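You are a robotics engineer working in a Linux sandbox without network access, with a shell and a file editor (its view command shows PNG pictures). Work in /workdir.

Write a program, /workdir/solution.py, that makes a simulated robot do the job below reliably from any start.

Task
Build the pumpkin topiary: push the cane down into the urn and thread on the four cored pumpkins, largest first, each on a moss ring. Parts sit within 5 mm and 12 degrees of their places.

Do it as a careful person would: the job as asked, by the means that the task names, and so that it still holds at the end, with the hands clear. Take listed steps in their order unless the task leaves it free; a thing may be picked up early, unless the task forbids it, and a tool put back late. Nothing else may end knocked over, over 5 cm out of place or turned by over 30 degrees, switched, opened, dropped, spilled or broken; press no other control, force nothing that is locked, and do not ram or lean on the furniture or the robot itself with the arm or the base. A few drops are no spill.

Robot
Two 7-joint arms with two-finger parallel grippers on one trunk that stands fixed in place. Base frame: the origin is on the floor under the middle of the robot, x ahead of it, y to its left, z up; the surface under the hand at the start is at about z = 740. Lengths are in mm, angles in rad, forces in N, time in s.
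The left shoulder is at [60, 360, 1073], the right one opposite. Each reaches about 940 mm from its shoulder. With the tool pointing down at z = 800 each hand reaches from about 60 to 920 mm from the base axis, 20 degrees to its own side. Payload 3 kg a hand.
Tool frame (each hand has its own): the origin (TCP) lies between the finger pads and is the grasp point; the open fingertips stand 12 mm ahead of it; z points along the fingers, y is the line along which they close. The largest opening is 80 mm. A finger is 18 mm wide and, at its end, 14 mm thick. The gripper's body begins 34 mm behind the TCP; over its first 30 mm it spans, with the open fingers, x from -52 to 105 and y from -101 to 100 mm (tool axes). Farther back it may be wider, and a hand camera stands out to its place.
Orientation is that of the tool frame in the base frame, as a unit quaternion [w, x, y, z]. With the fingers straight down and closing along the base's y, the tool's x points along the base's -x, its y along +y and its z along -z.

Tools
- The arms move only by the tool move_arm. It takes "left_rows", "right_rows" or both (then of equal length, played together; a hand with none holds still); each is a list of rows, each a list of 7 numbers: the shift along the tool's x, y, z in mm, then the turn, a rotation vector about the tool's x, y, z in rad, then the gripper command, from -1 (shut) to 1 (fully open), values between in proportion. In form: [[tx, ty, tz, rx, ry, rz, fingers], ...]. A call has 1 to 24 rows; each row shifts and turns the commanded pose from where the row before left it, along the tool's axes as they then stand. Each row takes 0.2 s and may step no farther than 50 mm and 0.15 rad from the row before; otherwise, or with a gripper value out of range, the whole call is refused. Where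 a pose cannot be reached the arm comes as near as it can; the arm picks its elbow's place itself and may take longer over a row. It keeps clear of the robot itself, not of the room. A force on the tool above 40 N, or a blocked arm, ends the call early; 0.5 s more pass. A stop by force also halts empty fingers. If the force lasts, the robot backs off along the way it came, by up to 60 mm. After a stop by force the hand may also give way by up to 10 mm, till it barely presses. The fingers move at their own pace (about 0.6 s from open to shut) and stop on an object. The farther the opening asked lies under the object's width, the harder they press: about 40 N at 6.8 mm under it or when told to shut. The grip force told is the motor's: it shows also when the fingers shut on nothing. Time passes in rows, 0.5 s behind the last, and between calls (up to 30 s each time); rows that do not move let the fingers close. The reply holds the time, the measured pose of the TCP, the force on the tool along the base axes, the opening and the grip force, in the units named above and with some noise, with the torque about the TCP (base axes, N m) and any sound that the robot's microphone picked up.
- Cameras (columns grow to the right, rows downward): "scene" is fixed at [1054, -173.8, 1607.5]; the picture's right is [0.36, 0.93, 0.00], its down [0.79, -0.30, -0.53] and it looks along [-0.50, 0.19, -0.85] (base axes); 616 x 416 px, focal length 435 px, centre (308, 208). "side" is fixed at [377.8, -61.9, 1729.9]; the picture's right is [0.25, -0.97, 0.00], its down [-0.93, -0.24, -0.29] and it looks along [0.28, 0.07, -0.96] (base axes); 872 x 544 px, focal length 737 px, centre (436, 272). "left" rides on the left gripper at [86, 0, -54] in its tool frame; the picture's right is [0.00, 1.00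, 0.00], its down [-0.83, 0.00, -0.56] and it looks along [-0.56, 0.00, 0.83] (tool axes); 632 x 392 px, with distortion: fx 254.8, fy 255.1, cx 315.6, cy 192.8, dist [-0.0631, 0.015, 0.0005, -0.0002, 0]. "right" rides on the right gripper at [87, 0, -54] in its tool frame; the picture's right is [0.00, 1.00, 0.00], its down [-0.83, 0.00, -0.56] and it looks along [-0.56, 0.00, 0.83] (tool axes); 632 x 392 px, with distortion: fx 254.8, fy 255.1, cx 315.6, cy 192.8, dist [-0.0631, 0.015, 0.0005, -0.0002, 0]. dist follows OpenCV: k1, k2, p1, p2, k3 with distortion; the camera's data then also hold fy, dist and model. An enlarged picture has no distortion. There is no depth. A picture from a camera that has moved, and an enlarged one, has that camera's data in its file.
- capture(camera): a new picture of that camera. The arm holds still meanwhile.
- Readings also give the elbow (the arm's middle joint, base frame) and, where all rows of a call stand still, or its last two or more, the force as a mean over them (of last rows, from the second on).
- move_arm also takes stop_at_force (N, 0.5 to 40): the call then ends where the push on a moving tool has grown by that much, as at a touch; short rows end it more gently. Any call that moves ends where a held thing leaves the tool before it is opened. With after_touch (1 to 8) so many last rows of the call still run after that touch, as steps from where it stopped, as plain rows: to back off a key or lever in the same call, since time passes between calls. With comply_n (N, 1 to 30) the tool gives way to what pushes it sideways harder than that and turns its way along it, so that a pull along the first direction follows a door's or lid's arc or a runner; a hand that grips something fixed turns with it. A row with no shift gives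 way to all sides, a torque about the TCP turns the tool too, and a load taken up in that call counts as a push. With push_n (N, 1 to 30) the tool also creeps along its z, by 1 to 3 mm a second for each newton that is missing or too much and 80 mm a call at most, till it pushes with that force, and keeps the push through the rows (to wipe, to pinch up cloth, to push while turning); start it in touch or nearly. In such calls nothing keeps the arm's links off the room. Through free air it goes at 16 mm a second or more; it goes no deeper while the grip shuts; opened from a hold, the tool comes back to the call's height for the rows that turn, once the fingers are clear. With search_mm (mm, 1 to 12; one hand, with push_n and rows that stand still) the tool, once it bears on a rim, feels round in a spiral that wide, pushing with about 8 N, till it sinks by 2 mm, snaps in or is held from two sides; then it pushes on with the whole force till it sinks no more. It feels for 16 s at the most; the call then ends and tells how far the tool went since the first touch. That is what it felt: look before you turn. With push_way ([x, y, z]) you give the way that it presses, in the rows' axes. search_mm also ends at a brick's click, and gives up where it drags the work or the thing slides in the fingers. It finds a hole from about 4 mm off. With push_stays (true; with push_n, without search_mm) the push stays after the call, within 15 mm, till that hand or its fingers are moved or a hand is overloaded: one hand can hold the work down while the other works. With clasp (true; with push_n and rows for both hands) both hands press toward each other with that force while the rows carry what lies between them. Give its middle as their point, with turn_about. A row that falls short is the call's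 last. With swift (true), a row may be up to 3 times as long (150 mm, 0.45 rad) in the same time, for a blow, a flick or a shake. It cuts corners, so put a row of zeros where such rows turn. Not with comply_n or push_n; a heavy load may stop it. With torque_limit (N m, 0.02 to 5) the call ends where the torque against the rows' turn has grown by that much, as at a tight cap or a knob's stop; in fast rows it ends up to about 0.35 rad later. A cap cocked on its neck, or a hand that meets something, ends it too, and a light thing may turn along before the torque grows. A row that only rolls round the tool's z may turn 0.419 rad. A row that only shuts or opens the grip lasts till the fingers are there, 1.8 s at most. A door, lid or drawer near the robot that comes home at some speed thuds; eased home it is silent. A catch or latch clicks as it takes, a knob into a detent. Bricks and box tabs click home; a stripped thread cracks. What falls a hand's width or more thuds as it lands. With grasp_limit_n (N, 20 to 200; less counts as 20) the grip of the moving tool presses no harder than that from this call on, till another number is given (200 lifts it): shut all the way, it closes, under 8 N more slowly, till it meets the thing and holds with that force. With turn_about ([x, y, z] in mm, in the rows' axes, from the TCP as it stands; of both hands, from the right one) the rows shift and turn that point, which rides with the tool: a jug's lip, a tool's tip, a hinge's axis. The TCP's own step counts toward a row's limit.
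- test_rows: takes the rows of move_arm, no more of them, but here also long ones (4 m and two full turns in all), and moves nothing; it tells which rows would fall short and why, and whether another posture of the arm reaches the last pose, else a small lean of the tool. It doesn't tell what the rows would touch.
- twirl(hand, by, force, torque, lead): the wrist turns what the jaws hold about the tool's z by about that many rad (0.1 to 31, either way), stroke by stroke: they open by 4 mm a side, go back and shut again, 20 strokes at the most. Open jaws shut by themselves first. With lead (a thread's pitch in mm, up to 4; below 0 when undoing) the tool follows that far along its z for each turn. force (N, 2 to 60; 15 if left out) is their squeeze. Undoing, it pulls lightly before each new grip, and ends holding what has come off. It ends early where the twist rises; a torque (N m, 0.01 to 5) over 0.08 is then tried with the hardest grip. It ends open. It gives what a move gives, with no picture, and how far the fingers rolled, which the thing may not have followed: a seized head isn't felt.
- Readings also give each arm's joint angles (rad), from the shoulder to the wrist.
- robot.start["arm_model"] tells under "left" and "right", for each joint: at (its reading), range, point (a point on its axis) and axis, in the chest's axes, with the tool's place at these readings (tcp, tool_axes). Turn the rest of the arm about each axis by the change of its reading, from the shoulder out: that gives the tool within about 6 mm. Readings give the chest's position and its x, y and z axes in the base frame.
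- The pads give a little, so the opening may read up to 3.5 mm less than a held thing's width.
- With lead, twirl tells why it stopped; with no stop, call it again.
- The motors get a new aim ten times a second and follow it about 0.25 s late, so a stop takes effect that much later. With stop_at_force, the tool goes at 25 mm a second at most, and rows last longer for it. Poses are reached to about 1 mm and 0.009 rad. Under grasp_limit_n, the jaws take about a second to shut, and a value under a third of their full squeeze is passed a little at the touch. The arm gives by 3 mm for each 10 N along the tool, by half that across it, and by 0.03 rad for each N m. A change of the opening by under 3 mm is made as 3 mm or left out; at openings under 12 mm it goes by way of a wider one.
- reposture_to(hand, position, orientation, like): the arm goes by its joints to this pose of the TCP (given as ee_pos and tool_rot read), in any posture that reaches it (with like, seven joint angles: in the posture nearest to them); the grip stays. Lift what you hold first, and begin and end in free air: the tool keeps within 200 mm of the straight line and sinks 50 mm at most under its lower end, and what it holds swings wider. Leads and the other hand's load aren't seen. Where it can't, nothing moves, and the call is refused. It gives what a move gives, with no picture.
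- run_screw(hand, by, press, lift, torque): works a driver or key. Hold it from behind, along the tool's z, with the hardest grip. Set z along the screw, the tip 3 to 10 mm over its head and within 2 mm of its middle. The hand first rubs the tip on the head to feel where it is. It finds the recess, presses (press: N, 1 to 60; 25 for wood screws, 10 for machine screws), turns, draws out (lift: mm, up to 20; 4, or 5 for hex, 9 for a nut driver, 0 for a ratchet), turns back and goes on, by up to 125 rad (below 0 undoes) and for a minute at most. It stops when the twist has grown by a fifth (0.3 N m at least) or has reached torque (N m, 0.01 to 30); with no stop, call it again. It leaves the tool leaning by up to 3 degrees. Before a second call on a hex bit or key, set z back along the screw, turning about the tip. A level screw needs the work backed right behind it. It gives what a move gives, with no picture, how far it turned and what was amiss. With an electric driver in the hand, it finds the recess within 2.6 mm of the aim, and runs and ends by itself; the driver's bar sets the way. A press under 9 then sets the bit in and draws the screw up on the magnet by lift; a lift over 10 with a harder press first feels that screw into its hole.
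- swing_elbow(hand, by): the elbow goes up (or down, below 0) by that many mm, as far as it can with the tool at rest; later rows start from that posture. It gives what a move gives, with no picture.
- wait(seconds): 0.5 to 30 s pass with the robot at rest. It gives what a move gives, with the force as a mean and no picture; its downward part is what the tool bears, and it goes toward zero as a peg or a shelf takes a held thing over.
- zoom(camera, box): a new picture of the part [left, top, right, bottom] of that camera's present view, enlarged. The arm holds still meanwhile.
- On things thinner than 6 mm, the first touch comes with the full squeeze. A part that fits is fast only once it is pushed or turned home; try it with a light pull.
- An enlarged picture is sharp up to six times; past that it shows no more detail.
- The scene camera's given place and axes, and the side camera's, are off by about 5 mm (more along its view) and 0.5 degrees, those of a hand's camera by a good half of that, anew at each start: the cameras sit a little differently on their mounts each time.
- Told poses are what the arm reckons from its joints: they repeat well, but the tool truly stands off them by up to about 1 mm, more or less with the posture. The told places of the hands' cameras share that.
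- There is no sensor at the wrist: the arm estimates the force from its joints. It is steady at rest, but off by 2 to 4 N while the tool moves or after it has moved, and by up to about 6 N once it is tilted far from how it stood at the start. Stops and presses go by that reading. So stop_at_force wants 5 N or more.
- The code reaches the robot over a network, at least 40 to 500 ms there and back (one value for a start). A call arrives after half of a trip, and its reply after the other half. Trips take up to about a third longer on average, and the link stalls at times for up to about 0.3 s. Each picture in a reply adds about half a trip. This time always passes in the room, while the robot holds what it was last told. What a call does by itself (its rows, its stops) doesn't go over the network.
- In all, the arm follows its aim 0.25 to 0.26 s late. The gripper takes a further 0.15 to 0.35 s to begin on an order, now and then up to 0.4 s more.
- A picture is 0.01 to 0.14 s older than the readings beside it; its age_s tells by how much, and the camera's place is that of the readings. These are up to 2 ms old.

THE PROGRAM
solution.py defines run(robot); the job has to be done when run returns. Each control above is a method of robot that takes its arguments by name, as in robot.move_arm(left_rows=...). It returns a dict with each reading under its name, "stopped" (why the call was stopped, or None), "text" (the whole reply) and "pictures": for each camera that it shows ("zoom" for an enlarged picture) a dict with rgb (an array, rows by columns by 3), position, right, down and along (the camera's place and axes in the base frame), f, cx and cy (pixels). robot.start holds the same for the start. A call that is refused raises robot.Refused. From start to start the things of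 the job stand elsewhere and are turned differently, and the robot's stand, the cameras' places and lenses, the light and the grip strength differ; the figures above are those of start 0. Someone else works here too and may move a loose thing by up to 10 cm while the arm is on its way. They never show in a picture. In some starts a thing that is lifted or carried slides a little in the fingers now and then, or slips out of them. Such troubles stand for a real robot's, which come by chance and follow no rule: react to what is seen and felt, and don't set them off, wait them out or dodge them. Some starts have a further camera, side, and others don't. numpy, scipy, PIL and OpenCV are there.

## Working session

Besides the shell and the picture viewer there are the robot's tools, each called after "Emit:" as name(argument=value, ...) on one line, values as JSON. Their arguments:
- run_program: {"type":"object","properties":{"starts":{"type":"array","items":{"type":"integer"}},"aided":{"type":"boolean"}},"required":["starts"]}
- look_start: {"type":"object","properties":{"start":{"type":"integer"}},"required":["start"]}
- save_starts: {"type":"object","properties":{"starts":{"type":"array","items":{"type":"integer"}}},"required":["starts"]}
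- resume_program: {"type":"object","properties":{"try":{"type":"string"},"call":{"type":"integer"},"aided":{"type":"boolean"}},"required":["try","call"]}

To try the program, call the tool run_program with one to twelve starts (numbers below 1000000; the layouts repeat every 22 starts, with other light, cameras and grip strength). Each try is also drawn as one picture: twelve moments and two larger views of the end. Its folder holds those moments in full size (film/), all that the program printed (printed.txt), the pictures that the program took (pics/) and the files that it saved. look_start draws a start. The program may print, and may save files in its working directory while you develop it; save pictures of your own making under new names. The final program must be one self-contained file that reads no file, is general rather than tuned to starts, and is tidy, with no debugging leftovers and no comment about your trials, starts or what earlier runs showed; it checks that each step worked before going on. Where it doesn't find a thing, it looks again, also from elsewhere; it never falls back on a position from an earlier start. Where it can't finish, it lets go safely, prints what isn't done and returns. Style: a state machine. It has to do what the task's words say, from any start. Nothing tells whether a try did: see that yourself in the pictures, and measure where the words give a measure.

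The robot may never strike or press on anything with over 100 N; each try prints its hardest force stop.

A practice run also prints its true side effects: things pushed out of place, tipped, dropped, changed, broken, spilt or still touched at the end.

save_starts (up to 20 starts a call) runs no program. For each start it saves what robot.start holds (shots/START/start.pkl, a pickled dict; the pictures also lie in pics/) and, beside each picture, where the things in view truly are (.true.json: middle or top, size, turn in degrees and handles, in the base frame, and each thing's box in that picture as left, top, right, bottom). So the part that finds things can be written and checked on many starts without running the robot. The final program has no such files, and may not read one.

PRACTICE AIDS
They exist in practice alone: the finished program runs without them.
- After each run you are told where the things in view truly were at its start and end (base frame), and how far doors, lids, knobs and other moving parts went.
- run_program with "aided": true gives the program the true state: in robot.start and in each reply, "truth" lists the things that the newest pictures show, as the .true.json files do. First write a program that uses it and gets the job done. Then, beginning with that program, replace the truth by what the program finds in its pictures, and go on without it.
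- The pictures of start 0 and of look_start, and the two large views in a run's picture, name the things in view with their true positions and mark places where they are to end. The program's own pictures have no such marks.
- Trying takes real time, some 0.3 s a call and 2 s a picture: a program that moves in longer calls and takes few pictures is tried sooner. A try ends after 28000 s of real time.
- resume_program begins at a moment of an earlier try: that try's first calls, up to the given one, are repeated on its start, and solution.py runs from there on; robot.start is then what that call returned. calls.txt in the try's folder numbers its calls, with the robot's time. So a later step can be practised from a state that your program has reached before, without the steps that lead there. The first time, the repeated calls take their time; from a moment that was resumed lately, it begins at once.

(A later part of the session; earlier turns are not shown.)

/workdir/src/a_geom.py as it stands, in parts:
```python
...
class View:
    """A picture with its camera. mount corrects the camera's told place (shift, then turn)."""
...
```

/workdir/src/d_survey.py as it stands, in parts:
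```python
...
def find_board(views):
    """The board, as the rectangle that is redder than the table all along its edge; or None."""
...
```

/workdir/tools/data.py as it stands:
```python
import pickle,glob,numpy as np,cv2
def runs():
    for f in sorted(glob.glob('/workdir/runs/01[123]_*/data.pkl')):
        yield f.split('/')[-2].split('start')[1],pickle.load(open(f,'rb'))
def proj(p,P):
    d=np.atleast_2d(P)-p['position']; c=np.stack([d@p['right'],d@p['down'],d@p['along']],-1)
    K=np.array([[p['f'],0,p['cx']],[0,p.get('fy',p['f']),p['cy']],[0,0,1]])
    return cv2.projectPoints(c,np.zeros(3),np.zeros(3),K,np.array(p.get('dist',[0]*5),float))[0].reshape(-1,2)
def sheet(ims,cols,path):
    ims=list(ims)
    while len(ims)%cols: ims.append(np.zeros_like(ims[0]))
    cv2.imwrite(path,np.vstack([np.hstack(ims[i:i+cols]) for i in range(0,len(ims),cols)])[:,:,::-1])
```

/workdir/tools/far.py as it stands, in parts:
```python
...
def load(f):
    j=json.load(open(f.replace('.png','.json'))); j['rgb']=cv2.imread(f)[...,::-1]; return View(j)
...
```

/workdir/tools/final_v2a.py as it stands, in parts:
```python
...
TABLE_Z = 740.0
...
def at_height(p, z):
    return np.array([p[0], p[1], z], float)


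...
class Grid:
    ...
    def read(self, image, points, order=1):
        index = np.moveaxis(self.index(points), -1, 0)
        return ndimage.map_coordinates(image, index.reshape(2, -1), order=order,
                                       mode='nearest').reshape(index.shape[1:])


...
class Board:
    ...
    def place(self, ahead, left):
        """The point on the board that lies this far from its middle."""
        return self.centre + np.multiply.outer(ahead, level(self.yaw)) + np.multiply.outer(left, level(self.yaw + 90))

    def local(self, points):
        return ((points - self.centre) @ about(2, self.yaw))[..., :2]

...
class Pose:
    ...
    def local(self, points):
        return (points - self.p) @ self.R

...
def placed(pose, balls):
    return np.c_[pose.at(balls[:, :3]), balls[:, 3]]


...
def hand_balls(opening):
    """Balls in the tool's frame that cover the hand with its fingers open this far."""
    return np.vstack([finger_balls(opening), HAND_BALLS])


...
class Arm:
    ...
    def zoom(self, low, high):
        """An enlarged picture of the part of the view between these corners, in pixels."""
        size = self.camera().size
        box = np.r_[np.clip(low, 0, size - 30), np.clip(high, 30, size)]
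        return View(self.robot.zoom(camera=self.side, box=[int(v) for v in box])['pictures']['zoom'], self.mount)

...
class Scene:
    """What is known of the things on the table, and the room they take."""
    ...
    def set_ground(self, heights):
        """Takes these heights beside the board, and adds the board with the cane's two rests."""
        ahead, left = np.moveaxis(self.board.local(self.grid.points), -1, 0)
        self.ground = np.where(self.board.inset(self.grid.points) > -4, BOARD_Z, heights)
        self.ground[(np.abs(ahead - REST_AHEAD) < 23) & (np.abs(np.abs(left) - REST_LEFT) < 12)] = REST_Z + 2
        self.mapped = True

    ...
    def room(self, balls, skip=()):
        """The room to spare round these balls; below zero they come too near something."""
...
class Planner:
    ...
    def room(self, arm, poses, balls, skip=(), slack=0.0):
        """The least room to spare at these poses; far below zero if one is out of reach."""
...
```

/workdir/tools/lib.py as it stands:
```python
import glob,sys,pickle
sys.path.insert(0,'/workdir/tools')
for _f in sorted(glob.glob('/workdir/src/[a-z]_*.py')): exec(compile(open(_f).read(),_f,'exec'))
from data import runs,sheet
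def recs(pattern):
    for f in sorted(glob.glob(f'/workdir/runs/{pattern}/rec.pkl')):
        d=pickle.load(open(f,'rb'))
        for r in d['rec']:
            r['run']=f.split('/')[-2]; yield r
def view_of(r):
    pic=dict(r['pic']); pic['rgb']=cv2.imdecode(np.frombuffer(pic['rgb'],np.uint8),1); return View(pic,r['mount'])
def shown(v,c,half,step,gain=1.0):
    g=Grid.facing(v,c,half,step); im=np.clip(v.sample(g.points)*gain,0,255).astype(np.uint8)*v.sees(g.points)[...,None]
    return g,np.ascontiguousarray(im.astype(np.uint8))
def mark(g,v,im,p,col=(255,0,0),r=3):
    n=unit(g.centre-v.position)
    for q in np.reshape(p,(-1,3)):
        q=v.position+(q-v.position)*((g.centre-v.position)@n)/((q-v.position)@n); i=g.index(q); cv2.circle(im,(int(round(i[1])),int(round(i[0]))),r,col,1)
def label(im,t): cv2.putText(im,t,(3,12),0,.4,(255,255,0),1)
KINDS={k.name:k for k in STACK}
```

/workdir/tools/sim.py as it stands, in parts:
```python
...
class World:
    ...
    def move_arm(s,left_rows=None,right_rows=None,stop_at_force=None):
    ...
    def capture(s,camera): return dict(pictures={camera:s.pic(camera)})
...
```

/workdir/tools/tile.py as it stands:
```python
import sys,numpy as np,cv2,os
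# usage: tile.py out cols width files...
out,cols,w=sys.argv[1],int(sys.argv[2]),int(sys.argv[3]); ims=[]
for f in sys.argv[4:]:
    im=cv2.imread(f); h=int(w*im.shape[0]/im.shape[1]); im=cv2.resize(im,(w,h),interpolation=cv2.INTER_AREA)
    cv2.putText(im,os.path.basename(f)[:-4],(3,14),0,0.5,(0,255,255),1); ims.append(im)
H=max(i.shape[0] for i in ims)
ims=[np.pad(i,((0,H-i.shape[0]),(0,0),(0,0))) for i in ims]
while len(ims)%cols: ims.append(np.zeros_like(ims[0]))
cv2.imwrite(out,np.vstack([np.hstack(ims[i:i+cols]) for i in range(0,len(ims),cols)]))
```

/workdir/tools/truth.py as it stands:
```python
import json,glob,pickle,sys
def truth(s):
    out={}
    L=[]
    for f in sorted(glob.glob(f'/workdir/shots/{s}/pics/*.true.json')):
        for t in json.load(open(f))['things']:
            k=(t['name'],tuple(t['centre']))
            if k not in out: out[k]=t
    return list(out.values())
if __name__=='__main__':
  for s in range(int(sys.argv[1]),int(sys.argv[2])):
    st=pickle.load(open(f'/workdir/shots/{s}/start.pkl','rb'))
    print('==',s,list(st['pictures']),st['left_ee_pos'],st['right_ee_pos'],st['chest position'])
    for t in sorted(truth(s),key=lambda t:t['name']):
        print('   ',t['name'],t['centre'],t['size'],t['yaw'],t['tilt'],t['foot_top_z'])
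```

View /tmp/t2.png

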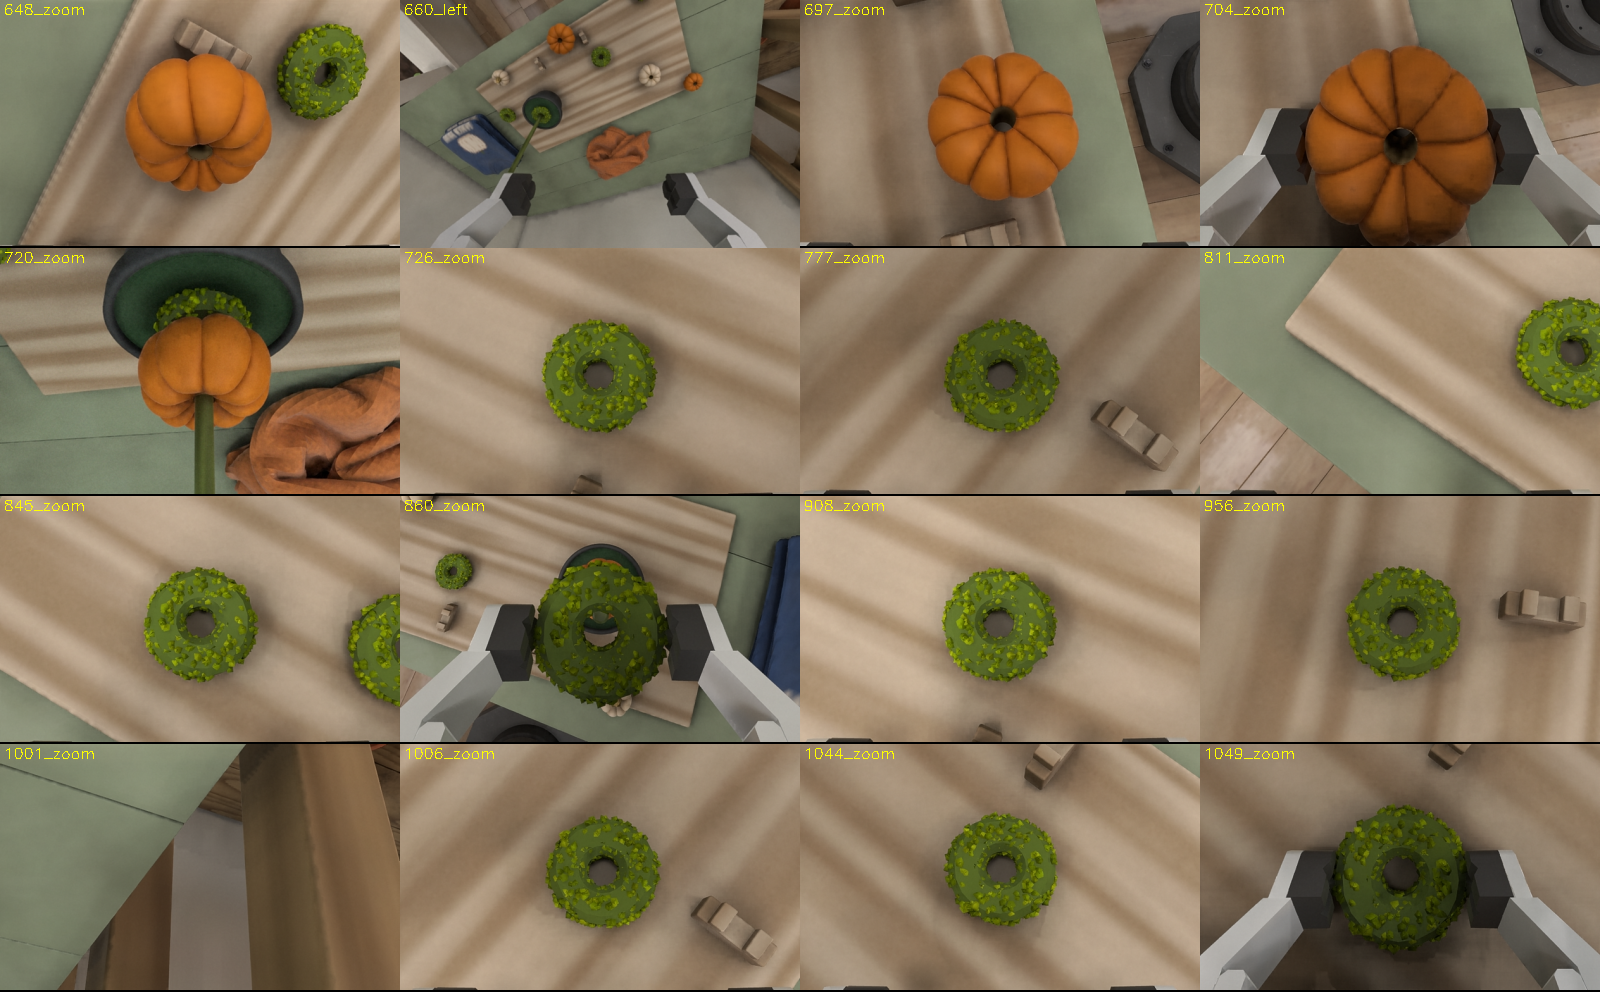

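```bash
cd /workdir && R=runs/034_start3008; sed -n 655,680p $R/calls.txt | tr '\n' ';'; echo; for a in 675 725 850 900 945; do sed -n "$a,$((a+14))p" $R/calls.txt | tr '\n' ';'; echo; done; grep -n " zoom\| capture" $R/calls.txt | wc -l; cat $R/pics/726_zoom.json | head -c 700; echo; sed -n '/^class Arm/,/def feel/p' solution.py
```

```text
655 1005.9 s move_arm;656 1006.6 s move_arm;657 1009.0 s move_arm;658 1013.8 s move_arm;659 1014.7 s move_arm;660 1016.9 s move_arm;661 1021.5 s move_arm;662 1024.1 s move_arm;663 1025.3 s reposture_to;664 1025.4 s zoom;665 1028.5 s move_arm;666 1029.8 s reposture_to;667 1030.7 s move_arm;668 1036.1 s move_arm;669 1037.7 s move_arm;670 1037.8 s zoom;671 1038.8 s move_arm;672 1039.6 s move_arm;673 1040.4 s move_arm;674 1042.8 s move_arm;675 1043.6 s move_arm;676 1044.7 s move_arm;677 1050.1 s move_arm;678 1052.3 s move_arm;679 1053.4 s move_arm;680 1053.5 s capture;
675 1043.6 s move_arm;676 1044.7 s move_arm;677 1050.1 s move_arm;678 1052.3 s move_arm;679 1053.4 s move_arm;680 1053.5 s capture;681 1053.6 s zoom;682 1053.7 s zoom;683 1053.8 s zoom;684 1053.9 s zoom;685 1054.0 s zoom;686 1055.7 s move_arm;687 1057.5 s move_arm;688 1058.2 s move_arm;689 1058.3 s capture;
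725 1116.0 s move_arm;726 1121.4 s move_arm;727 1124.8 s move_arm;728 1125.9 s move_arm;729 1126.0 s capture;730 1126.1 s zoom;731 1126.2 s zoom;732 1126.3 s zoom;733 1126.4 s zoom;734 1126.5 s zoom;735 1129.5 s move_arm;736 1133.2 s move_arm;737 1134.1 s move_arm;738 1134.2 s capture;739 1134.3 s zoom;
850 1310.9 s move_arm;851 1312.2 s move_arm;852 1317.6 s move_arm;853 1319.4 s move_arm;854 1320.6 s move_arm;855 1320.6 s capture;856 1320.7 s zoom;857 1320.8 s zoom;858 1320.9 s zoom;859 1321.0 s zoom;860 1321.1 s zoom;861 1323.6 s move_arm;862 1327.5 s move_arm;863 1329.0 s move_arm;864 1329.0 s capture;
900 1389.2 s move_arm;901 1393.9 s move_arm;902 1395.1 s move_arm;903 1395.1 s capture;904 1395.2 s zoom;905 1395.3 s zoom;906 1395.5 s zoom;907 1395.5 s zoom;908 1395.7 s zoom;909 1397.3 s move_arm;910 1398.7 s reposture_to;911 1400.8 s move_arm;912 1401.5 s move_arm;913 1401.6 s capture;914 1401.7 s zoom;
945 1455.0 s move_arm;946 1455.8 s move_arm;947 1456.8 s move_arm;948 1462.2 s move_arm;949 1465.5 s move_arm;950 1466.7 s move_arm;951 1466.8 s capture;952 1466.9 s zoom;953 1467.0 s zoom;954 1467.1 s zoom;955 1467.2 s zoom;956 1467.3 s zoom;957 1470.0 s move_arm;958 1473.8 s move_arm;959 1475.3 s move_arm;
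311
{"position": [638.6, 149.9, 917.6], "right": [0.4498, -0.8931, 0.0033], "down": [-0.8776, -0.4425, -0.1844], "along": [0.1661, 0.08, -0.9828], "f": 601.5, "cx": 322.2, "cy": 193.1, "age_s": 0.028}
class Arm:
    """One arm with its hand and camera."""

    def __init__(self, robot, side, readings):
        self.robot, self.side, self.readings = robot, side, readings
        self.outward = 1 if side == 'left' else -1
        self.kinematics = Kinematics(robot.start['arm_model'][side], np.array(robot.start['chest position'], float))
        self.lens = robot.start['pictures'][side]
        self.mount = np.zeros(6)
        self.opening = FULL_OPENING
        self.load = None

    @property
    def pose(self):
        w, x, y, z = self.readings[self.side + '_tool_rot']
        return Pose(np.array(self.readings[self.side + '_ee_pos'], float), Rotation.from_quat([x, y, z, w]).as_matrix())

    @property
    def joints(self):
        return np.array(self.readings[self.side + '_joint angles'], float)

    @property
    def width(self):
        return self.readings[self.side + '_grip_width']

    @property
    def held_part(self):
        return Part(self.load.kind, self.pose.at(self.load.centre), self.pose.R @ self.load.axis)

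    def bearing(self, point):
        """The heading from the shoulder to this point."""
        return heading(point - self.kinematics.shoulder)

    def balls(self):
        """The hand as it is now, with what it holds, in the tool's frame."""
        hand = hand_balls(self.width)
        return hand if self.load is None else np.vstack([hand, self.load.balls()])

    def body(self):
        """The hand and the forearm as they are now, in the base frame."""
        return np.vstack([placed(self.pose, self.balls()), self.kinematics.link_balls(self.joints)])

    def send(self, rows, **options):
        """Plays the rows; returns why they were stopped, or None."""
        for first in range(0, len(rows), 24):
            reply = self.robot.move_arm(**{self.side + '_rows': [
                [float(v) for v in row] + [self.opening / 40 - 1] for row in rows[first:first + 24]]}, **options)
            self.readings.update(reply)
            if reply['stopped']:
                return reply['stopped']
        return None

    def follow(self, poses, **options):
        """Moves through these poses; returns why it was stopped, or None."""
        rows, here = [], self.pose
        for goal in poses:
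            for pose in here.towards(goal, 45.0):
                rows.append(np.r_[here.local(pose.p), rotation_vector(here.R.T @ pose.R)])
                here = pose
        stopped = self.send(rows, **options)
        if self.load and ('left the tool' in str(stopped) or self.width < self.load.thinnest):
            self.release()
            raise Trouble(f'the {self.side} hand lost what it held')
        return stopped

    def glide(self, poses):
        """Moves through free air."""
        stopped = self.follow(poses)
        if stopped:
            raise Trouble(f'the {self.side} arm was stopped: {stopped}')

    def feel(self, goal, force=9.0, step=5.0):
```

```bash
cd /workdir && cat tools/plantest.py | head -40; grep -h "met something" runs/0[23]*/log.txt runs/0[23]*/printed.txt | cut -c1-120 | sort | uniq -c | sort -rn | head; grep -l "met something" runs/0[23]*/printed.txt
```

```text
exec(open('/workdir/tools/lib.py').read())
from truth import truth
import time,types
np.set_printoptions(precision=0,suppress=True,linewidth=200)
K=dict(mo=RING,la=LARGE,sm=SMALL,me=MEDIUM,st=STEMMED)
def setup(s):
    T=truth(s if s!=16 else 38); st=pickle.load(open(f'/workdir/shots/{s}/start.pkl','rb')); robot=types.SimpleNamespace(start=st)
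    arms=[Arm(robot,h,dict(st)) for h in('left','right')]; S=Scene(); P=Planner(S,arms)
    b=[t for t in T if 'board' in t['name']][0]; S.board=B=Board(at_height(b['centre'],BOARD_Z),b['yaw']+90)
    L=B.local(S.grid.points); dd=100-np.hypot(L[...,0]-255,L[...,1]*.9)
    S.set_ground(np.where(dd>0,TABLE_Z+np.minimum(28+.7*dd,85),np.where((abs(L[...,0]-50)<115)&(abs(L[...,1]+405)<95),782,TABLE_Z)))
    S.hole=at_height([t for t in T if 'urn' in t['name']][0]['centre'],HOLE_Z)
    c=np.array([t for t in T if 'cane' in t['name']][0]['centre']); S.lying=np.array([c-level(B.yaw+90)*111.5,c+level(B.yaw+90)*111.5])
    for t in T:
        if t['name'][:2] in K:
            c=np.array(t['centre'],float); l=B.local(c); o=np.abs(l)-BOARD_HALF; i=o.argmax(); d=np.zeros(3); d[i]=np.sign(l[i]); d=about(2,B.yaw)@d
            a=np.radians(t['tilt']); k=K[t['name'][:2]]; ax=UP*np.cos(a)+d*np.sin(a); c=c-(5*ax if k is STEMMED else 0)
            if t['tilt'] in(0,180): c[2]=(BOARD_Z if c[2]-k.half>746 else TABLE_Z)+k.half
            S.parts.append(Part(k,c,ax,t['tilt'] in(0,180)))
    return S,P,arms
def relay(S,P,p):
    g=P.moving_grasp(p)
    if g is None: print('NOGRASP',p.kind.name[:2],p.centre,end=' '); return None
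    S.parts.remove(p); arm,load=g.arm,g.load
    print(f'[{p.kind.name[:2]}{arm.side[0]}{load.lean:.0f}/{load.centre[2]:.0f}',end='')
    if load.inverted:
        arm.load=load; arm.readings[arm.side+'_grip_width']=2*p.kind.radius; h=P.handing_over(arm); arm.load=None
        if h is None: print('NOHANDOVER'); return None
        print(' flip',h[0].p,end=''); arm,load=h[1].arm,h[1].load
    sd=P.setting_down(arm,load,p.centre)
    if sd is None: print(' NOSPOT]',end=' '); return None
    t=angle_between(sd.R@load.axis,UP); print(f' t{t:.0f}]' if t>1 else ']',end=' ')
    p=Part(p.kind,at_height(sd.at(load.centre),BOARD_Z+p.kind.half),UP,True); S.parts.append(p); return p
if __name__=='__main__':
  for s in map(int,sys.argv[1:]):
    S,P,arms=setup(s); t0=time.time(); print(s,end=' ')
    for _ in range(8):
        p=P.in_the_way()
        if p is None: break
        relay(S,P,p)
      8 pick: the hand met something on its way in
      1 560 pick TROUBLE the hand met something on its way in []
      1 436 pick TROUBLE the hand met something on its way in [] 
runs/020_start3/printed.txt
runs/025_start223/printed.txt
runs/034_start3008/printed.txt
runs/034_start3010/printed.txt
```

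```bash
cd /workdir && python3 - <<'E'
import glob,os,json
R='runs/034_start3008'
calls=[l.split() for l in open(R+'/calls.txt')]
pc=[int(c[0]) for c in calls if c[3] in('zoom','capture')]
pn=sorted(int(os.path.basename(f).split('_')[0]) for f in glob.glob(R+'/pics/*.png') if not os.path.basename(f).startswith('000'))
m=dict(zip(pn,pc))
for p in (726,777,811,908,956,1006,1044):
    c=m[p]; j=json.load(open(f'{R}/pics/{p}_zoom.json'))
    print(p,'call',c,j['position'],j['along'],[ (calls[i][0],round(float(calls[i][1])-float(calls[i-1][1]),1),calls[i][3][:4]) for i in range(c,c+7)])
E
grep -h -B8 "met something" runs/020_start3/log.txt runs/025_start223/log.txt | cut -c1-260
```

```text
726 call 670 [638.6, 149.9, 917.6] [0.1661, 0.08, -0.9828] [('671', 1.0, 'move'), ('672', 0.8, 'move'), ('673', 0.8, 'move'), ('674', 2.4, 'move'), ('675', 0.8, 'move'), ('676', 1.1, 'move'), ('677', 5.4, 'move')]
777 call 719 [644.9, 184.2, 918.9] [0.1338, -0.139, -0.9813] [('720', 1.1, 'move'), ('721', 0.7, 'move'), ('722', 0.8, 'move'), ('723', 1.5, 'move'), ('724', 0.8, 'move'), ('725', 1.0, 'move'), ('726', 5.4, 'move')]
811 call 752 [555.5, 272.0, 916.5] [0.1491, 0.111, -0.9825] [('753', 5.5, 'move'), ('754', 2.2, 'move'), ('755', 1.1, 'move'), ('756', 0.1, 'capt'), ('757', 0.1, 'zoom'), ('758', 0.1, 'zoom'), ('759', 0.1, 'zoom')]
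908 call 847 [638.9, 151.0, 916.1] [0.166, 0.0854, -0.9824] [('848', 1.3, 'move'), ('849', 2.5, 'move'), ('850', 0.7, 'move'), ('851', 1.3, 'move'), ('852', 5.4, 'move'), ('853', 1.8, 'move'), ('854', 1.2, 'move')]
956 call 894 [659.2, 192.6, 915.4] [0.032, -0.1789, -0.9834] [('895', 1.0, 'move'), ('896', 0.8, 'move'), ('897', 0.8, 'move'), ('898', 2.3, 'move'), ('899', 0.8, 'move'), ('900', 1.0, 'move'), ('901', 4.7, 'move')]
1006 call 943 [644.4, 184.3, 916.9] [0.1254, -0.14, -0.9822] [('944', 1.2, 'move'), ('945', 1.7, 'move'), ('946', 0.8, 'move'), ('947', 1.0, 'move'), ('948', 5.4, 'move'), ('949', 3.3, 'move'), ('950', 1.2, 'move')]
1044 call 980 [684.8, 181.8, 916.9] [-0.1386, -0.1223, -0.9828] [('981', 1.1, 'move'), ('982', 2.2, 'move'), ('983', 0.8, 'move'), ('984', 1.6, 'move'), ('985', 0.1, 'zoom'), ('986', 1.4, 'move'), ('987', 2.6, 'move')]
529 pick t=910 cpu=0.1 (43.5, ([-6.2,  0. ,  8.2]), ([ 40.1,   0. , -40.9]), 'foot', ([604.1, -42.3, 809.6]))
538 aim_part t=927 cpu=0.5 ((43.5, ([-4.4,  0. , 10. ]), ([ 40.1,   0. , -40.9]), 'foot', ([ 782.4,  186.1, 1005.9])), ['0.98@2.6', 'pat0.96@0.4', '0.71@2.5'])
547 thread t=934 cpu=0.0 
551 check_stack t=943 cpu=0.1 (('', [('iron u', [782.0, 183.0, 782.0], 0), ('moss r', [782.0, 182.0, 815.0], 0), ('moss r', [781.0, 184.0, 965.0], 0), ('moss r', [783.0, 184.0, 919.0], 0), ('moss r', [782.0, 184.0, 869.0], 0), ('garden', [782.0, 184.0, 879.0],
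554 advance t=943 cpu=0.0 
554 choose t=943 cpu=0.1 
554 approach_part t=957 cpu=0.9 ((('st', ([669.6,  47.2, 766. ])), 'left', 'lean', -45, 'held', ([-4.,  0.,  7.]), 'yaw', 108), ['0.48@0.0'])
   call 563 left stopped in row 8 (left hand): the force on the tool changed by as much as was asked; the c [] [667.7, 53.5, 778.4] [-0.7, 1.4, -0.5]
560 pick TROUBLE the hand met something on its way in []
--
405 pick t=703 cpu=0.1 ((43.5, ([-4.3, -0.5,  8.6]), ([ 40.6,  -0.1, -40.4]), 'foot', ([604.9, -41.9, 811.7])), ['0.77@1.1'])
414 aim_part t=720 cpu=0.4 ((42.9, ([-1.8, -0.5, 11.1]), ([ 40.6,  -0.1, -40.4]), 'foot', ([ 782.3,  184. , 1005.5])), ['0.96@1.1', '0.78@3.5'])
423 thread t=727 cpu=0.0 
427 check_stack t=736 cpu=0.1 (('', [('iron u', [782.0, 183.0, 782.0], 0), ('moss r', [781.0, 183.0, 815.0], 0), ('moss r', [782.0, 184.0, 869.0], 0), ('moss r', [782.0, 183.0, 965.0], 0), ('moss r', [782.0, 184.0, 919.0], 0), ('garden', [782.0, 183.0, 879.0],
430 advance t=736 cpu=0.0 
430 choose t=736 cpu=0.1 
430 approach_part t=750 cpu=0.9 ((('st', ([669.2,  46.5, 766. ])), 'left', 'lean', -45, 'held', ([-4.,  0.,  7.]), 'yaw', 108), ['0.54@0.7'])
   call 440 left stopped in row 8 (left hand): the force on the tool changed by as much as was asked; the c [] [666.8, 53.6, 778.8] [-0.2, 0.2, 1.3]
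436 pick TROUBLE the hand met something on its way in [] 
```

```bash
cd /workdir && cat > solution.py <<'E'
import numpy as np
def show(tag, r):
    print(tag, r['left_ee_pos'], r['left_contact_force'], r['left_ft_torque'], r['left_grip_width'], str(r['stopped'])[:160])
def run(robot):
    r = robot.start
    print(r['text'][:1500])
    g = r['left_grip_width'] / 40 - 1
    robot.capture(camera='left'); robot.capture(camera='scene')
    robot.zoom(camera='scene', box=[250, 120, 450, 260])
    show('wait', robot.wait(seconds=0.5))
    show('back', robot.move_arm(left_rows=[[0, 0, -9, 0, 0, 0, g]] * 3 + [[0, 0, 0, 0, 0, 0, g]] * 3))
    for i in range(9):
        show('in%d' % i, robot.move_arm(left_rows=[[0, 0, 3.5, 0, 0, 0, g]] + [[0, 0, 0, 0, 0, 0, g]] * 3))
    robot.capture(camera='left')
E
```

```text
(no output)
```

Emit:
resume_program(try="034_start3008", call=674, aided=true)

```text
start 3008: the program ran to its end; ended at 1058 s after 15 calls; force stops 0; side effects: tp board is still touched; picture: runs/036_start3008/film.png
truly, at the start (base frame, mm): iron urn middle [712.0, -19.0, 782.0], turned 68.0 degrees; moss ring middle [577.0, 290.0, 759.0], turned -14.0 degrees; large cored pumpkin middle [854.0, -126.0, 771.0], turned 158.0 degrees; moss ring middle [663.0, 164.0, 759.0], turned 4.0 degrees; medium cored pumpkin middle [749.0, 253.0, 769.0], turned 132.0 degrees; moss ring middle [820.0, 9.0, 759.0], turned -91.0 degrees; small cored pumpkin middle [812.0, 350.0, 767.0], turned 112.0 degrees; moss ring middle [692.0, -144.0, 759.0], turned 23.0 degrees; stemmed cored pumpkin middle [600.0, -77.0, 771.0], turned 13.0 degrees; garden cane middle [612.0, 87.0, 768.0], turned 97.0 degrees
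truly, at the end (base frame, mm): iron urn middle [712.0, -19.0, 782.0], turned 68.0 degrees; moss ring middle [577.0, 290.0, 759.0], turned -14.0 degrees; large cored pumpkin middle [713.0, -19.0, 842.0], turned -138.0 degrees; moss ring middle [663.0, 164.0, 759.0], turned 4.0 degrees; medium cored pumpkin middle [749.0, 253.0, 769.0], turned 132.0 degrees; moss ring middle [712.0, -19.0, 815.0], turned -171.0 degrees; small cored pumpkin middle [812.0, 350.0, 767.0], turned 112.0 degrees; moss ring middle [692.0, -144.0, 759.0], turned 23.0 degrees; stemmed cored pumpkin middle [600.0, -77.0, 771.0], turned 13.0 degrees; garden cane middle [713.0, -19.0, 879.0], turned 103.0 degrees; topiary board middle [712.0, 92.0, 754.0], turned -87.0 degrees; orange t-shirt middle [977.0, 74.0, 766.0], its own corners (two of the hem, then the upper outer ends) [[995.0, 66.0, 741.0], [961.0, 125.0, 741.0], [939.0, 161.0, 745.0], [1043.0, 1.0, 741.0]], the middle of its top edge [977.0, 189.0, 741.0], 24% lying open; folded blue t-shirt middle [763.0, -313.0, 771.0], turned -89.0 degrees; folded blue t-shirt middle [761.0, -310.0, 750.0], turned -91.0 degrees
time_s: 1042.8
left_ee_pos: [659.8, 161.1, 769.3]
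left_tool_rot: [-0.092, 0.899, 0.212, 0.371]
left_contact_force: [-0.5, -1.5, -1.6]
left_ft_torque: [0.22, -0.2, 0.04]
left_grip_width: 61.9
left_finger_force: 0.0
left_joint angles: [0.173, 0.714, 0.227, 1.955, -1.789, 0.681, -0.761]
left_elbow: [320.1, 296.0, 1258.9]
right_ee_pos: [589.4, -335.6, 1108.7]
right_tool_rot: [0.001, 0.0, 1.0, 0.002]
right_contact_force: [0.9, -0.4, 1.9]
right_ft_torque: [0.08, 0.17, 0.14]
right_grip_width: 79.8
right_finger_force: 0.0
right_joint angles: [0.183, -0.082, -0.134, 2.066, -0.005, 1.154, 0.051]
right_elbow: [117.0, -360.9, 1395.1]
left joints allow a turn about the tool's z of: [2.793, -2.793]
chest position: [-0.0, -0.1, 1073.0]
chest axes: [[1.0, 0.0, 0.0], [0.0, 1.0, 0.0], [0.0, 0.0, 1.0]]
stopped in row 8 (left hand): the force on the tool changed by as much as was asked; the commanded pose now lies on the row's line, as far along as the tool got
wait [659.7, 161.0, 769.2] [-0.3, -1.7, -1.7] [0.23, -0.21, 0.05] 61.9 None
back [642.6, 152.3, 788.3] [0.3, -0.1, -2.0] [0.1, -0.08, -0.18] 61.9 None
in0 [644.9, 153.1, 785.9] [-0.5, -0.2, -0.3] [0.07, -0.11, -0.1] 61.9 None
in1 [647.1, 154.8, 783.4] [1.7, -1.0, -1.4] [0.18, 0.02, 0.03] 61.9 None
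in2 [648.9, 155.5, 781.1] [0.0, 0.1, -2.5] [0.11, -0.16, -0.01] 61.9 None
in3 [651.4, 156.9, 778.5] [-0.5, -1.3, -3.0] [0.28, -0.25, 0.08] 61.9 None
in4 [653.9, 157.8, 775.9] [0.0, 0.8, 0.2] [-0.05, 0.01, -0.13] 61.9 None
in5 [655.8, 159.9, 773.4] [0.5, 1.6, -0.4] [-0.13, -0.01, -0.12] 61.9 None
in6 [658.2, 160.2, 771.6] [-0.4, -0.2, -1.8] [0.0, -0.18, -0.05] 61.9 None
in7 [659.9, 161.2, 769.4] [-3.8, -1.4, -1.9] [-0.01, -0.19, -0.06] 61.9 None
in8 [660.2, 161.2, 768.6] [-7.6, -2.6, 4.7] [-0.02, 0.28, -0.03] 61.9 None
```

```bash
cd /workdir && cp tools/final_v2a.py solution.py; ls runs/036_start3008/pics; python3 - <<'E'
import glob,subprocess
f=sorted(glob.glob('/workdir/runs/036_start3008/pics/*.png'))
f=[x for x in f if '000_' not in x]
subprocess.run(['python3','/workdir/tools/tile.py','/tmp/t3.png','2','700']+f)
E
grep -n "def finger_balls" -B22 -A32 src/f_arm.py; grep -n "REST_" src/*.py; grep -n "def read" -A10 src/a_geom.py; python3 -c "
import json
for t in json.load(open('/workdir/shots/3008/pics/000_side.true.json')) if isinstance(json.load(open('/workdir/shots/3008/pics/000_side.true.json')),list) else json.load(open('/workdir/shots/3008/pics/000_side.true.json'))['things']: print(t) if 'board' in t['name'] or 'cane' in t['name'] else 0"
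```

```text
733_left.json
733_left.png
734_scene.json
734_scene.png
735_zoom.json
735_zoom.png
747_left.json
747_left.png
124-    shell[1:-1, 1:-1, 1:-1] = False
125-    return np.c_[points[shell], np.full(shell.sum(), radius)]
126-
127-
128-def placed(pose, balls):
129-    return np.c_[pose.at(balls[:, :3]), balls[:, 3]]
130-
131-
132-def gap(balls, others):
133-    return (spatial.distance.cdist(balls[:, :3], others[:, :3]) - balls[:, 3:] - others[:, 3]).min()
134-
135-
136-HAND_BALLS = np.vstack([
137-    box_balls([-20, -101, -62], [20, 101, -34], 7, 14),
138-    [[0, y, z, 28 - abs(y) / 10] for y in range(-80, 81, 20) for z in (-72, -95)],
139-    box_balls([-53, -17, -82], [-27, 17, -44], 4, 12),
140-    placed(Pose(CAMERA_AT, CAMERA_AXES), box_balls([-13, -12, -27], [13, 12, 0], 3, 10)),
141-    np.linspace([82, 0, -72, 6], [30, 0, -93, 6], 8),
142-    [[0, y, -128, 22] for y in (-80, -55, 55, 80)],
143-    [[0, 0, z, radius] for z, radius in ((-135, 46), (-160, 48), (-185, 56), (-215, 60), (-250, 56))]])
144-
145-
146:def finger_balls(opening):
147-    profile = ((10, 14), (2, 15), (-8, 18), (-18, 22), (-28, 26))
148-    return np.array([[x, side * (opening / 2 + y), z, 2.0] for side in (-1, 1) for x in (-7, 7)
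149-                     for z, thick in profile for y in (2, thick / 2, thick - 2)])
150-
151-
152-def hand_balls(opening):
153-    """Balls in the tool's frame that cover the hand with its fingers open this far."""
154-    return np.vstack([finger_balls(opening), HAND_BALLS])
155-
156-
157-@dataclass
158-class Load:
159-    """What a hand holds, in the tool's frame. For the cane, kind is None. The axis points to its top."""
160-    kind: Kind
161-    centre: np.ndarray
162-    axis: np.ndarray
163-    grooves: np.ndarray = None  # as the hand's camera last saw them
164-
165-    @property
166-    def inverted(self):
167-        return self.kind is not None and self.axis[2] > 0
168-
169-    @property
170-    def lean(self):
171-        """How the hand leans when the load is upright."""
172-        return float(np.degrees(np.arctan2(-self.axis[0], -self.axis[2])))
173-
174-    @property
175-    def foot(self):
176-        return self.centre - self.axis * (CANE_LENGTH / 2 if self.kind is None else self.kind.half)
177-
178-    @property
src/a_geom.py:35:REST_AHEAD, REST_LEFT, REST_Z = -100.0, 62.0, 768.0
src/g_plan.py:29:        self.ground[(np.abs(ahead - REST_AHEAD) < 23) & (np.abs(np.abs(left) - REST_LEFT) < 12)] = REST_Z + 2
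src/g_plan.py:334:                           np.hypot(ahead - REST_AHEAD, abs(left) - REST_LEFT) - 20) - kind.radius
src/h_look.py:152:                for z in (REST_Z, BOARD_Z + CANE_RADIUS, TABLE_Z + CANE_RADIUS):
153:    def read(self, image, points, order=1):
154-        index = np.moveaxis(self.index(points), -1, 0)
155-        return ndimage.map_coordinates(image, index.reshape(2, -1), order=order,
156-                                       mode='nearest').reshape(index.shape[1:])
157-
158-
{'name': 'garden cane', 'centre': [612.0, 87.0, 768.0], 'size': [8.0, 8.0, 223.0], 'yaw': 97.0, 'tilt': 90, 'foot_top_z': [764.0, 772.0], 'box': [361, 279, 517, 296]}
```

View /tmp/t3.png

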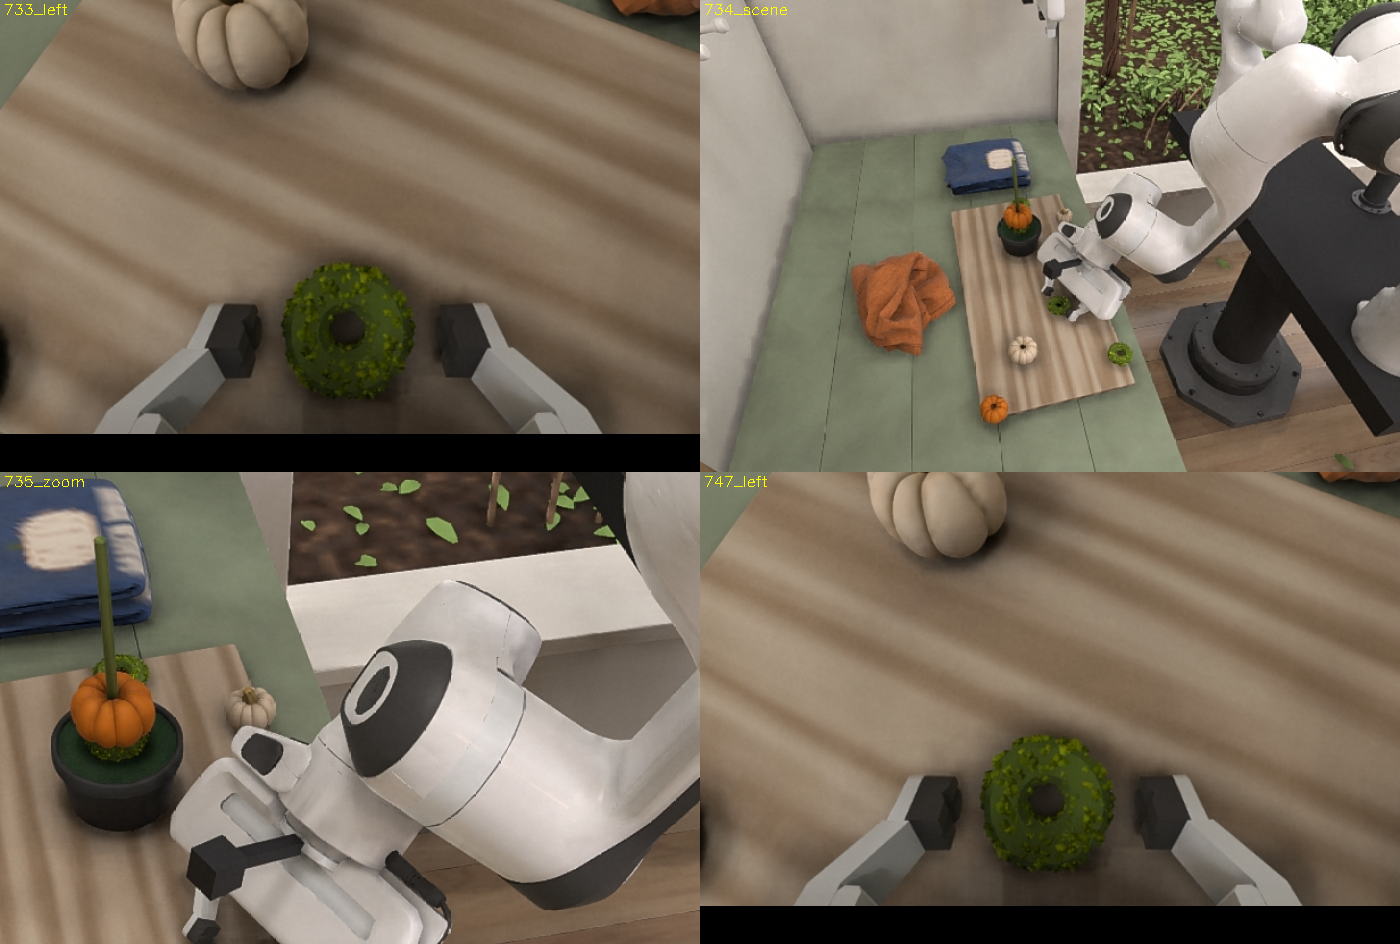

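```bash
cd /workdir && cat > /tmp/c.py <<'E'
exec(open('/workdir/tools/lib.py').read())
import json
from PIL import Image
np.set_printoptions(precision=1,suppress=True,linewidth=200)
w,x,y,z=[-0.092, 0.899, 0.212, 0.371]
P=Pose(np.array([659.9,161.2,769.2]),Rotation.from_quat([x,y,z,w]).as_matrix())
B=Board(np.array([712.,92,752]),3.)
S=Scene(); S.board=B; S.set_ground(np.full(S.grid.shape,TABLE_Z))
hb=hand_balls(62); b=placed(P,hb)
print('model room',S.room(b))
g=S.grid.read(S.ground,b[:,:3],0); r=b[:,2]-b[:,3]-g
for i in np.argsort(r)[:8]: print(hb[i],b[i],r[i].round(1),B.local(b[i,:3]))
print('rest corners in the tool frame')
for a in(-17,0,17):
  for l in(-5,5): print(a,l,P.local(at_height(B.place(-100+a,62+l),768)))
# draw the assumed rest into pictures
ims=[]
for n in (264,266,268,726,777,956,1044):
    j=json.load(open(f'runs/034_start3008/pics/{n}_zoom.json')); im=np.array(Image.open(f'runs/034_start3008/pics/{n}_zoom.png').convert('RGB'))
    def pr(p):
        d=p-np.array(j['position']); return int(j['cx']+j['f']*(d@j['right'])/(d@j['along'])),int(j['cy']+j['f']*(d@j['down'])/(d@j['along']))
    for zz,col in((752,(0,0,255)),(768,(255,0,0))):
      for s in(-1,1):
        pts=np.array([pr(at_height(B.place(-100+a,s*62+l),zz)) for a,l in((-23,-12),(23,-12),(23,12),(-23,12))]); cv2.polylines(im,[pts],True,col,1)
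    Image.fromarray(im).save(f'/tmp/r{n}.png')
E
python3 /tmp/c.py; python3 tools/tile.py /tmp/t4.png 3 540 /tmp/r264.png /tmp/r266.png /tmp/r268.png /tmp/r726.png /tmp/r777.png /tmp/r956.png
```

```text
model room -6.854273705278956
[-49. -13. -48.   4.] [592.8 142.  768.6   4. ] -5.4 [-116.4   56.1]
[-40.   -4.3 -48.    4. ] [602.4 137.  774.9   4. ] 0.9 [-107.1   50.7]
[-40. -13. -48.   4.] [598.5 144.8 775.    4. ] 1.0 [-110.6   58.6]
[-7. 43. 10.  2.] [681.1 123.8 756.8   2. ] 2.8 [-29.2  33.4]
[-7. 38. 10.  2.] [678.8 128.3 756.9   2. ] 2.9 [-31.2  38. ]
[-7. 33. 10.  2.] [676.6 132.8 756.9   2. ] 2.9 [-33.2  42.6]
[ -7. -33.  10.   2.] [646.9 191.7 757.4   2. ] 3.4 [-59.8 103. ]
[ -7. -38.  10.   2.] [644.7 196.2 757.5   2. ] 3.5 [-61.8 107.6]
rest corners in the tool frame
-17 -5 [-49.6 -14.  -47.7]
-17 5 [-46.8 -23.2 -44.8]
0 -5 [-38.5  -7.2 -36.7]
0 5 [-35.7 -16.3 -33.8]
17 -5 [-27.5  -0.3 -25.7]
17 5 [-24.7  -9.5 -22.8]
```

View /tmp/t4.png

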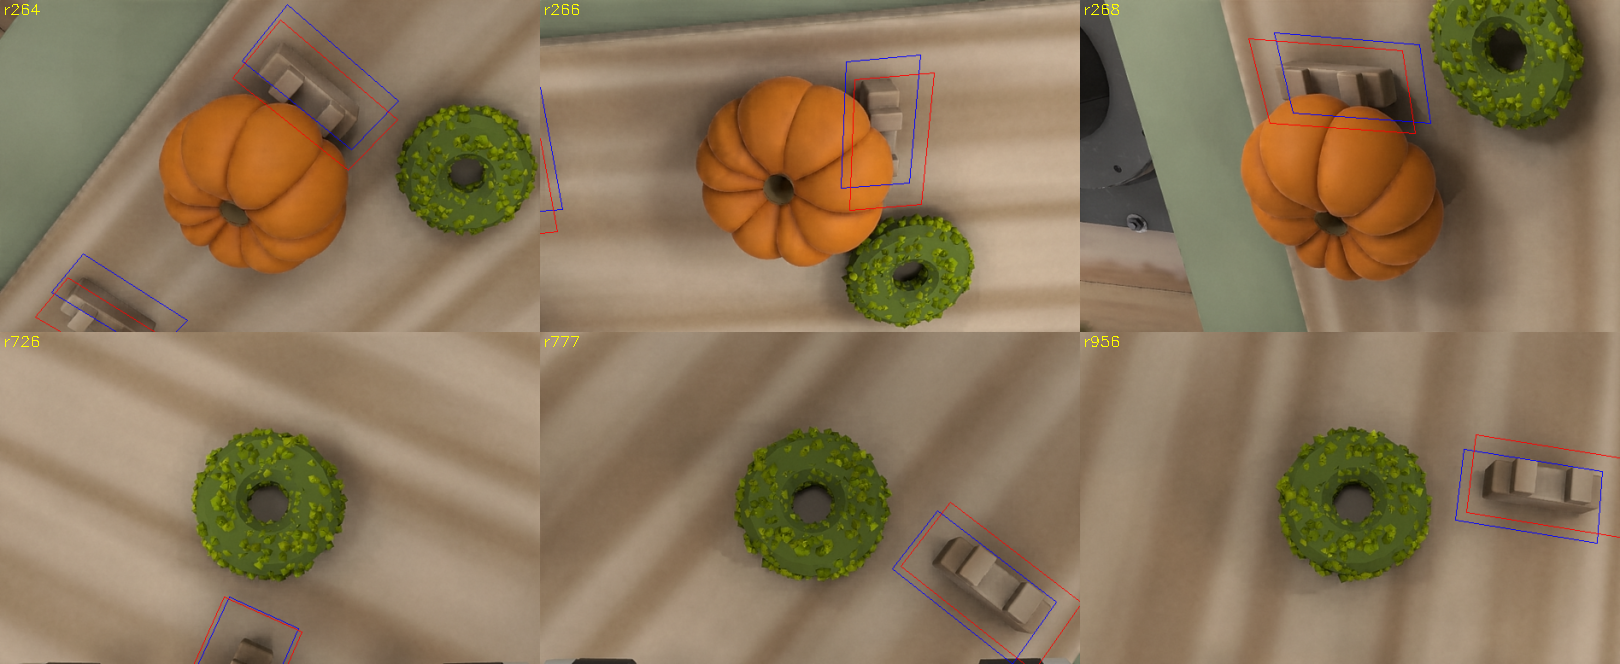

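```bash
cd /workdir && sed -n 1,75p src/d_survey.py; sed -n 1,60p src/a_geom.py; cat > /tmp/b.py <<'E'
exec(open('/workdir/tools/lib.py').read())
import json
from PIL import Image
np.set_printoptions(precision=1,suppress=True,linewidth=200)
def load(f):
    j=json.load(open(f[:-4]+'.json')); j['rgb']=np.array(Image.open(f).convert('RGB')); return View(j,np.zeros(6))
R='runs/034_start3008/pics/'
for a,b in(('003_left','007_right'),('063_left','073_right'),('660_left','669_right')):
    B=find_board([load(R+a+'.png'),load(R+b+'.png')]); print(a,B and (B.centre,B.yaw))
E
python3 /tmp/b.py; python3 tools/tile.py /tmp/t5.png 2 632 runs/034_start3008/pics/063_left.png runs/034_start3008/pics/073_right.png
```

```text
# ---------------------------------------------------------------------------------------------
# The whole table in wide pictures
# ---------------------------------------------------------------------------------------------

@dataclass
class Board:
    centre: np.ndarray
    yaw: float

    def place(self, ahead, left):
        """The point on the board that lies this far from its middle."""
        return self.centre + np.multiply.outer(ahead, level(self.yaw)) + np.multiply.outer(left, level(self.yaw + 90))

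    def local(self, points):
        return ((points - self.centre) @ about(2, self.yaw))[..., :2]

    def inset(self, points):
        """How far inside the board's edge the points lie; below zero outside."""
        over = np.abs(self.local(points)) - BOARD_HALF
        return -np.linalg.norm(np.maximum(over, 0), axis=-1) - np.minimum(over.max(-1), 0)

    def near(self, points):
        """Whether the points lie over the part of the table round the board."""
        ahead, left = np.moveaxis(self.local(points), -1, 0)
        return (ahead > -200) & (ahead < 350) & (left > -600) & (left < 440)


def table_grid(z, step):
    return Grid([760, 50, z], [320, 640], step)


def table_map(views, grid, measure):
    """The highest value of measure(brightness, redness, yellowness) that any view gives on the grid."""
    best = np.zeros(grid.shape, np.float32)
    for view in views:
        seen = view.sees(grid.points, 2)
        if seen.any():
            window = ndimage.find_objects(seen.astype(int))[0]
            colours = log_colours(view.sample(grid.points[window]), 0.7)
            best[window] = np.maximum(best[window], measure(*colours) * seen[window])
    return best


def peaks(grid, image, least, apart):
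    """The points where the image peaks above least, highest first."""
    top = (image == ndimage.maximum_filter(image, round(2 * apart / grid.step))) & (image > least)
    found = []
    for point in grid.point(np.argwhere(top)[np.argsort(-image[top])]):
        if all(norm(point - other) > apart for other in found):
            found.append(point)
    return found


def find_board(views):
    """The board, as the rectangle that is redder than the table all along its edge; or None."""
    grid = table_grid(BOARD_Z, 2.0)
    maps = [(log_colours(view.sample(grid.points), 1.0)[1], view.sees(grid.points, 2)) for view in views]
    run = np.linspace(-0.95, 0.95, 30)
    rim = np.concatenate([np.stack(pair, -1) for s in (-1, 1) for pair in ((run, s + 0 * run), (s + 0 * run, run))])
    out = np.where(np.abs(rim) == 1, rim, 0)

    def contrast(x, gap):
        board, total, count = Board(at_height(x, BOARD_Z), x[2]), 0.0, 0
        inner, outer = (board.place(*(rim * BOARD_HALF + side * gap * out).T) for side in (-1, 1))
        for redness, seen in maps:
            both = grid.read(seen, inner, 0) & grid.read(seen, outer, 0)
            total += (np.clip(grid.read(redness, inner) - grid.read(redness, outer), -0.1, 0.15) * both).sum()
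            count += both.sum()
        return total / max(count, len(rim))

    trials = [(x, y, 0) for x in range(640, 821, 20) for y in range(-160, 261, 20)]
    x = max(trials, key=lambda x: contrast(x, 22))
    for gap in (20, 8, 3):
        x = optimize.minimize(lambda x: -contrast(x, gap), x, method='Nelder-Mead', options=dict(
            initial_simplex=x + np.r_[np.zeros((1, 3)), np.diag([gap, gap, gap / 5])], xatol=0.2, fatol=1e-3)).x
"""Builds the pumpkin topiary: cane into the urn, then four pumpkins, each on a moss ring.

Lengths are in mm and in the base frame. The program is a state machine (class Job) on top of
three layers: finding things in pictures, planning collision-free grasps, and moving the arms.
"""
import contextlib
import copy
import functools
import itertools
from dataclasses import dataclass

import cv2
import numpy as np
from scipy import ndimage, optimize, signal, spatial
from scipy.spatial.transform import Rotation

# ---------------------------------------------------------------------------------------------
# Sizes of the things
# ---------------------------------------------------------------------------------------------

TABLE_Z = 740.0
BOARD_Z = 752.0
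BOARD_HALF = np.array([135.0, 260.0])
URN_RADIUS = 48.0
FOAM_RADIUS = 43.0
URN_RIM_Z = 812.0
FOAM_Z = 808.0
HOLE_Z = 806.5
CANE_LENGTH = 223.0
CANE_RADIUS = 4.0
CANE_TOP_Z = 990.5
SEAT_Z = (815.0, 842.0, 869.0, 894.0, 919.0, 942.0, 965.0, 986.0)

# From the board's middle: the cane's rests, the wall on the right and the bench on the left.
REST_AHEAD, REST_LEFT, REST_Z = -100.0, 62.0, 768.0
WALL_LEFT = -605.0
BENCH_LEFT = 520.0

# ---------------------------------------------------------------------------------------------
# Geometry and cameras
# ---------------------------------------------------------------------------------------------

UP = np.array([0.0, 0.0, 1.0])


def unit(v):
    v = np.asarray(v, float)
    return v / np.maximum(np.linalg.norm(v, axis=-1, keepdims=True), 1e-12)


def norm(v):
    return float(np.linalg.norm(v))


def rotation(vector):
    return cv2.Rodrigues(np.asarray(vector, float))[0]


def rotation_vector(matrix):
    return Rotation.from_matrix(matrix).as_rotvec()
003_left (array([710.7,  90.9, 752. ]), np.float64(3.1397738210326582))
063_left (array([711.2,  90.6, 752. ]), np.float64(3.0268396682595764))
660_left (array([711.4,  91.3, 752. ]), np.float64(2.5038104618067702))
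```

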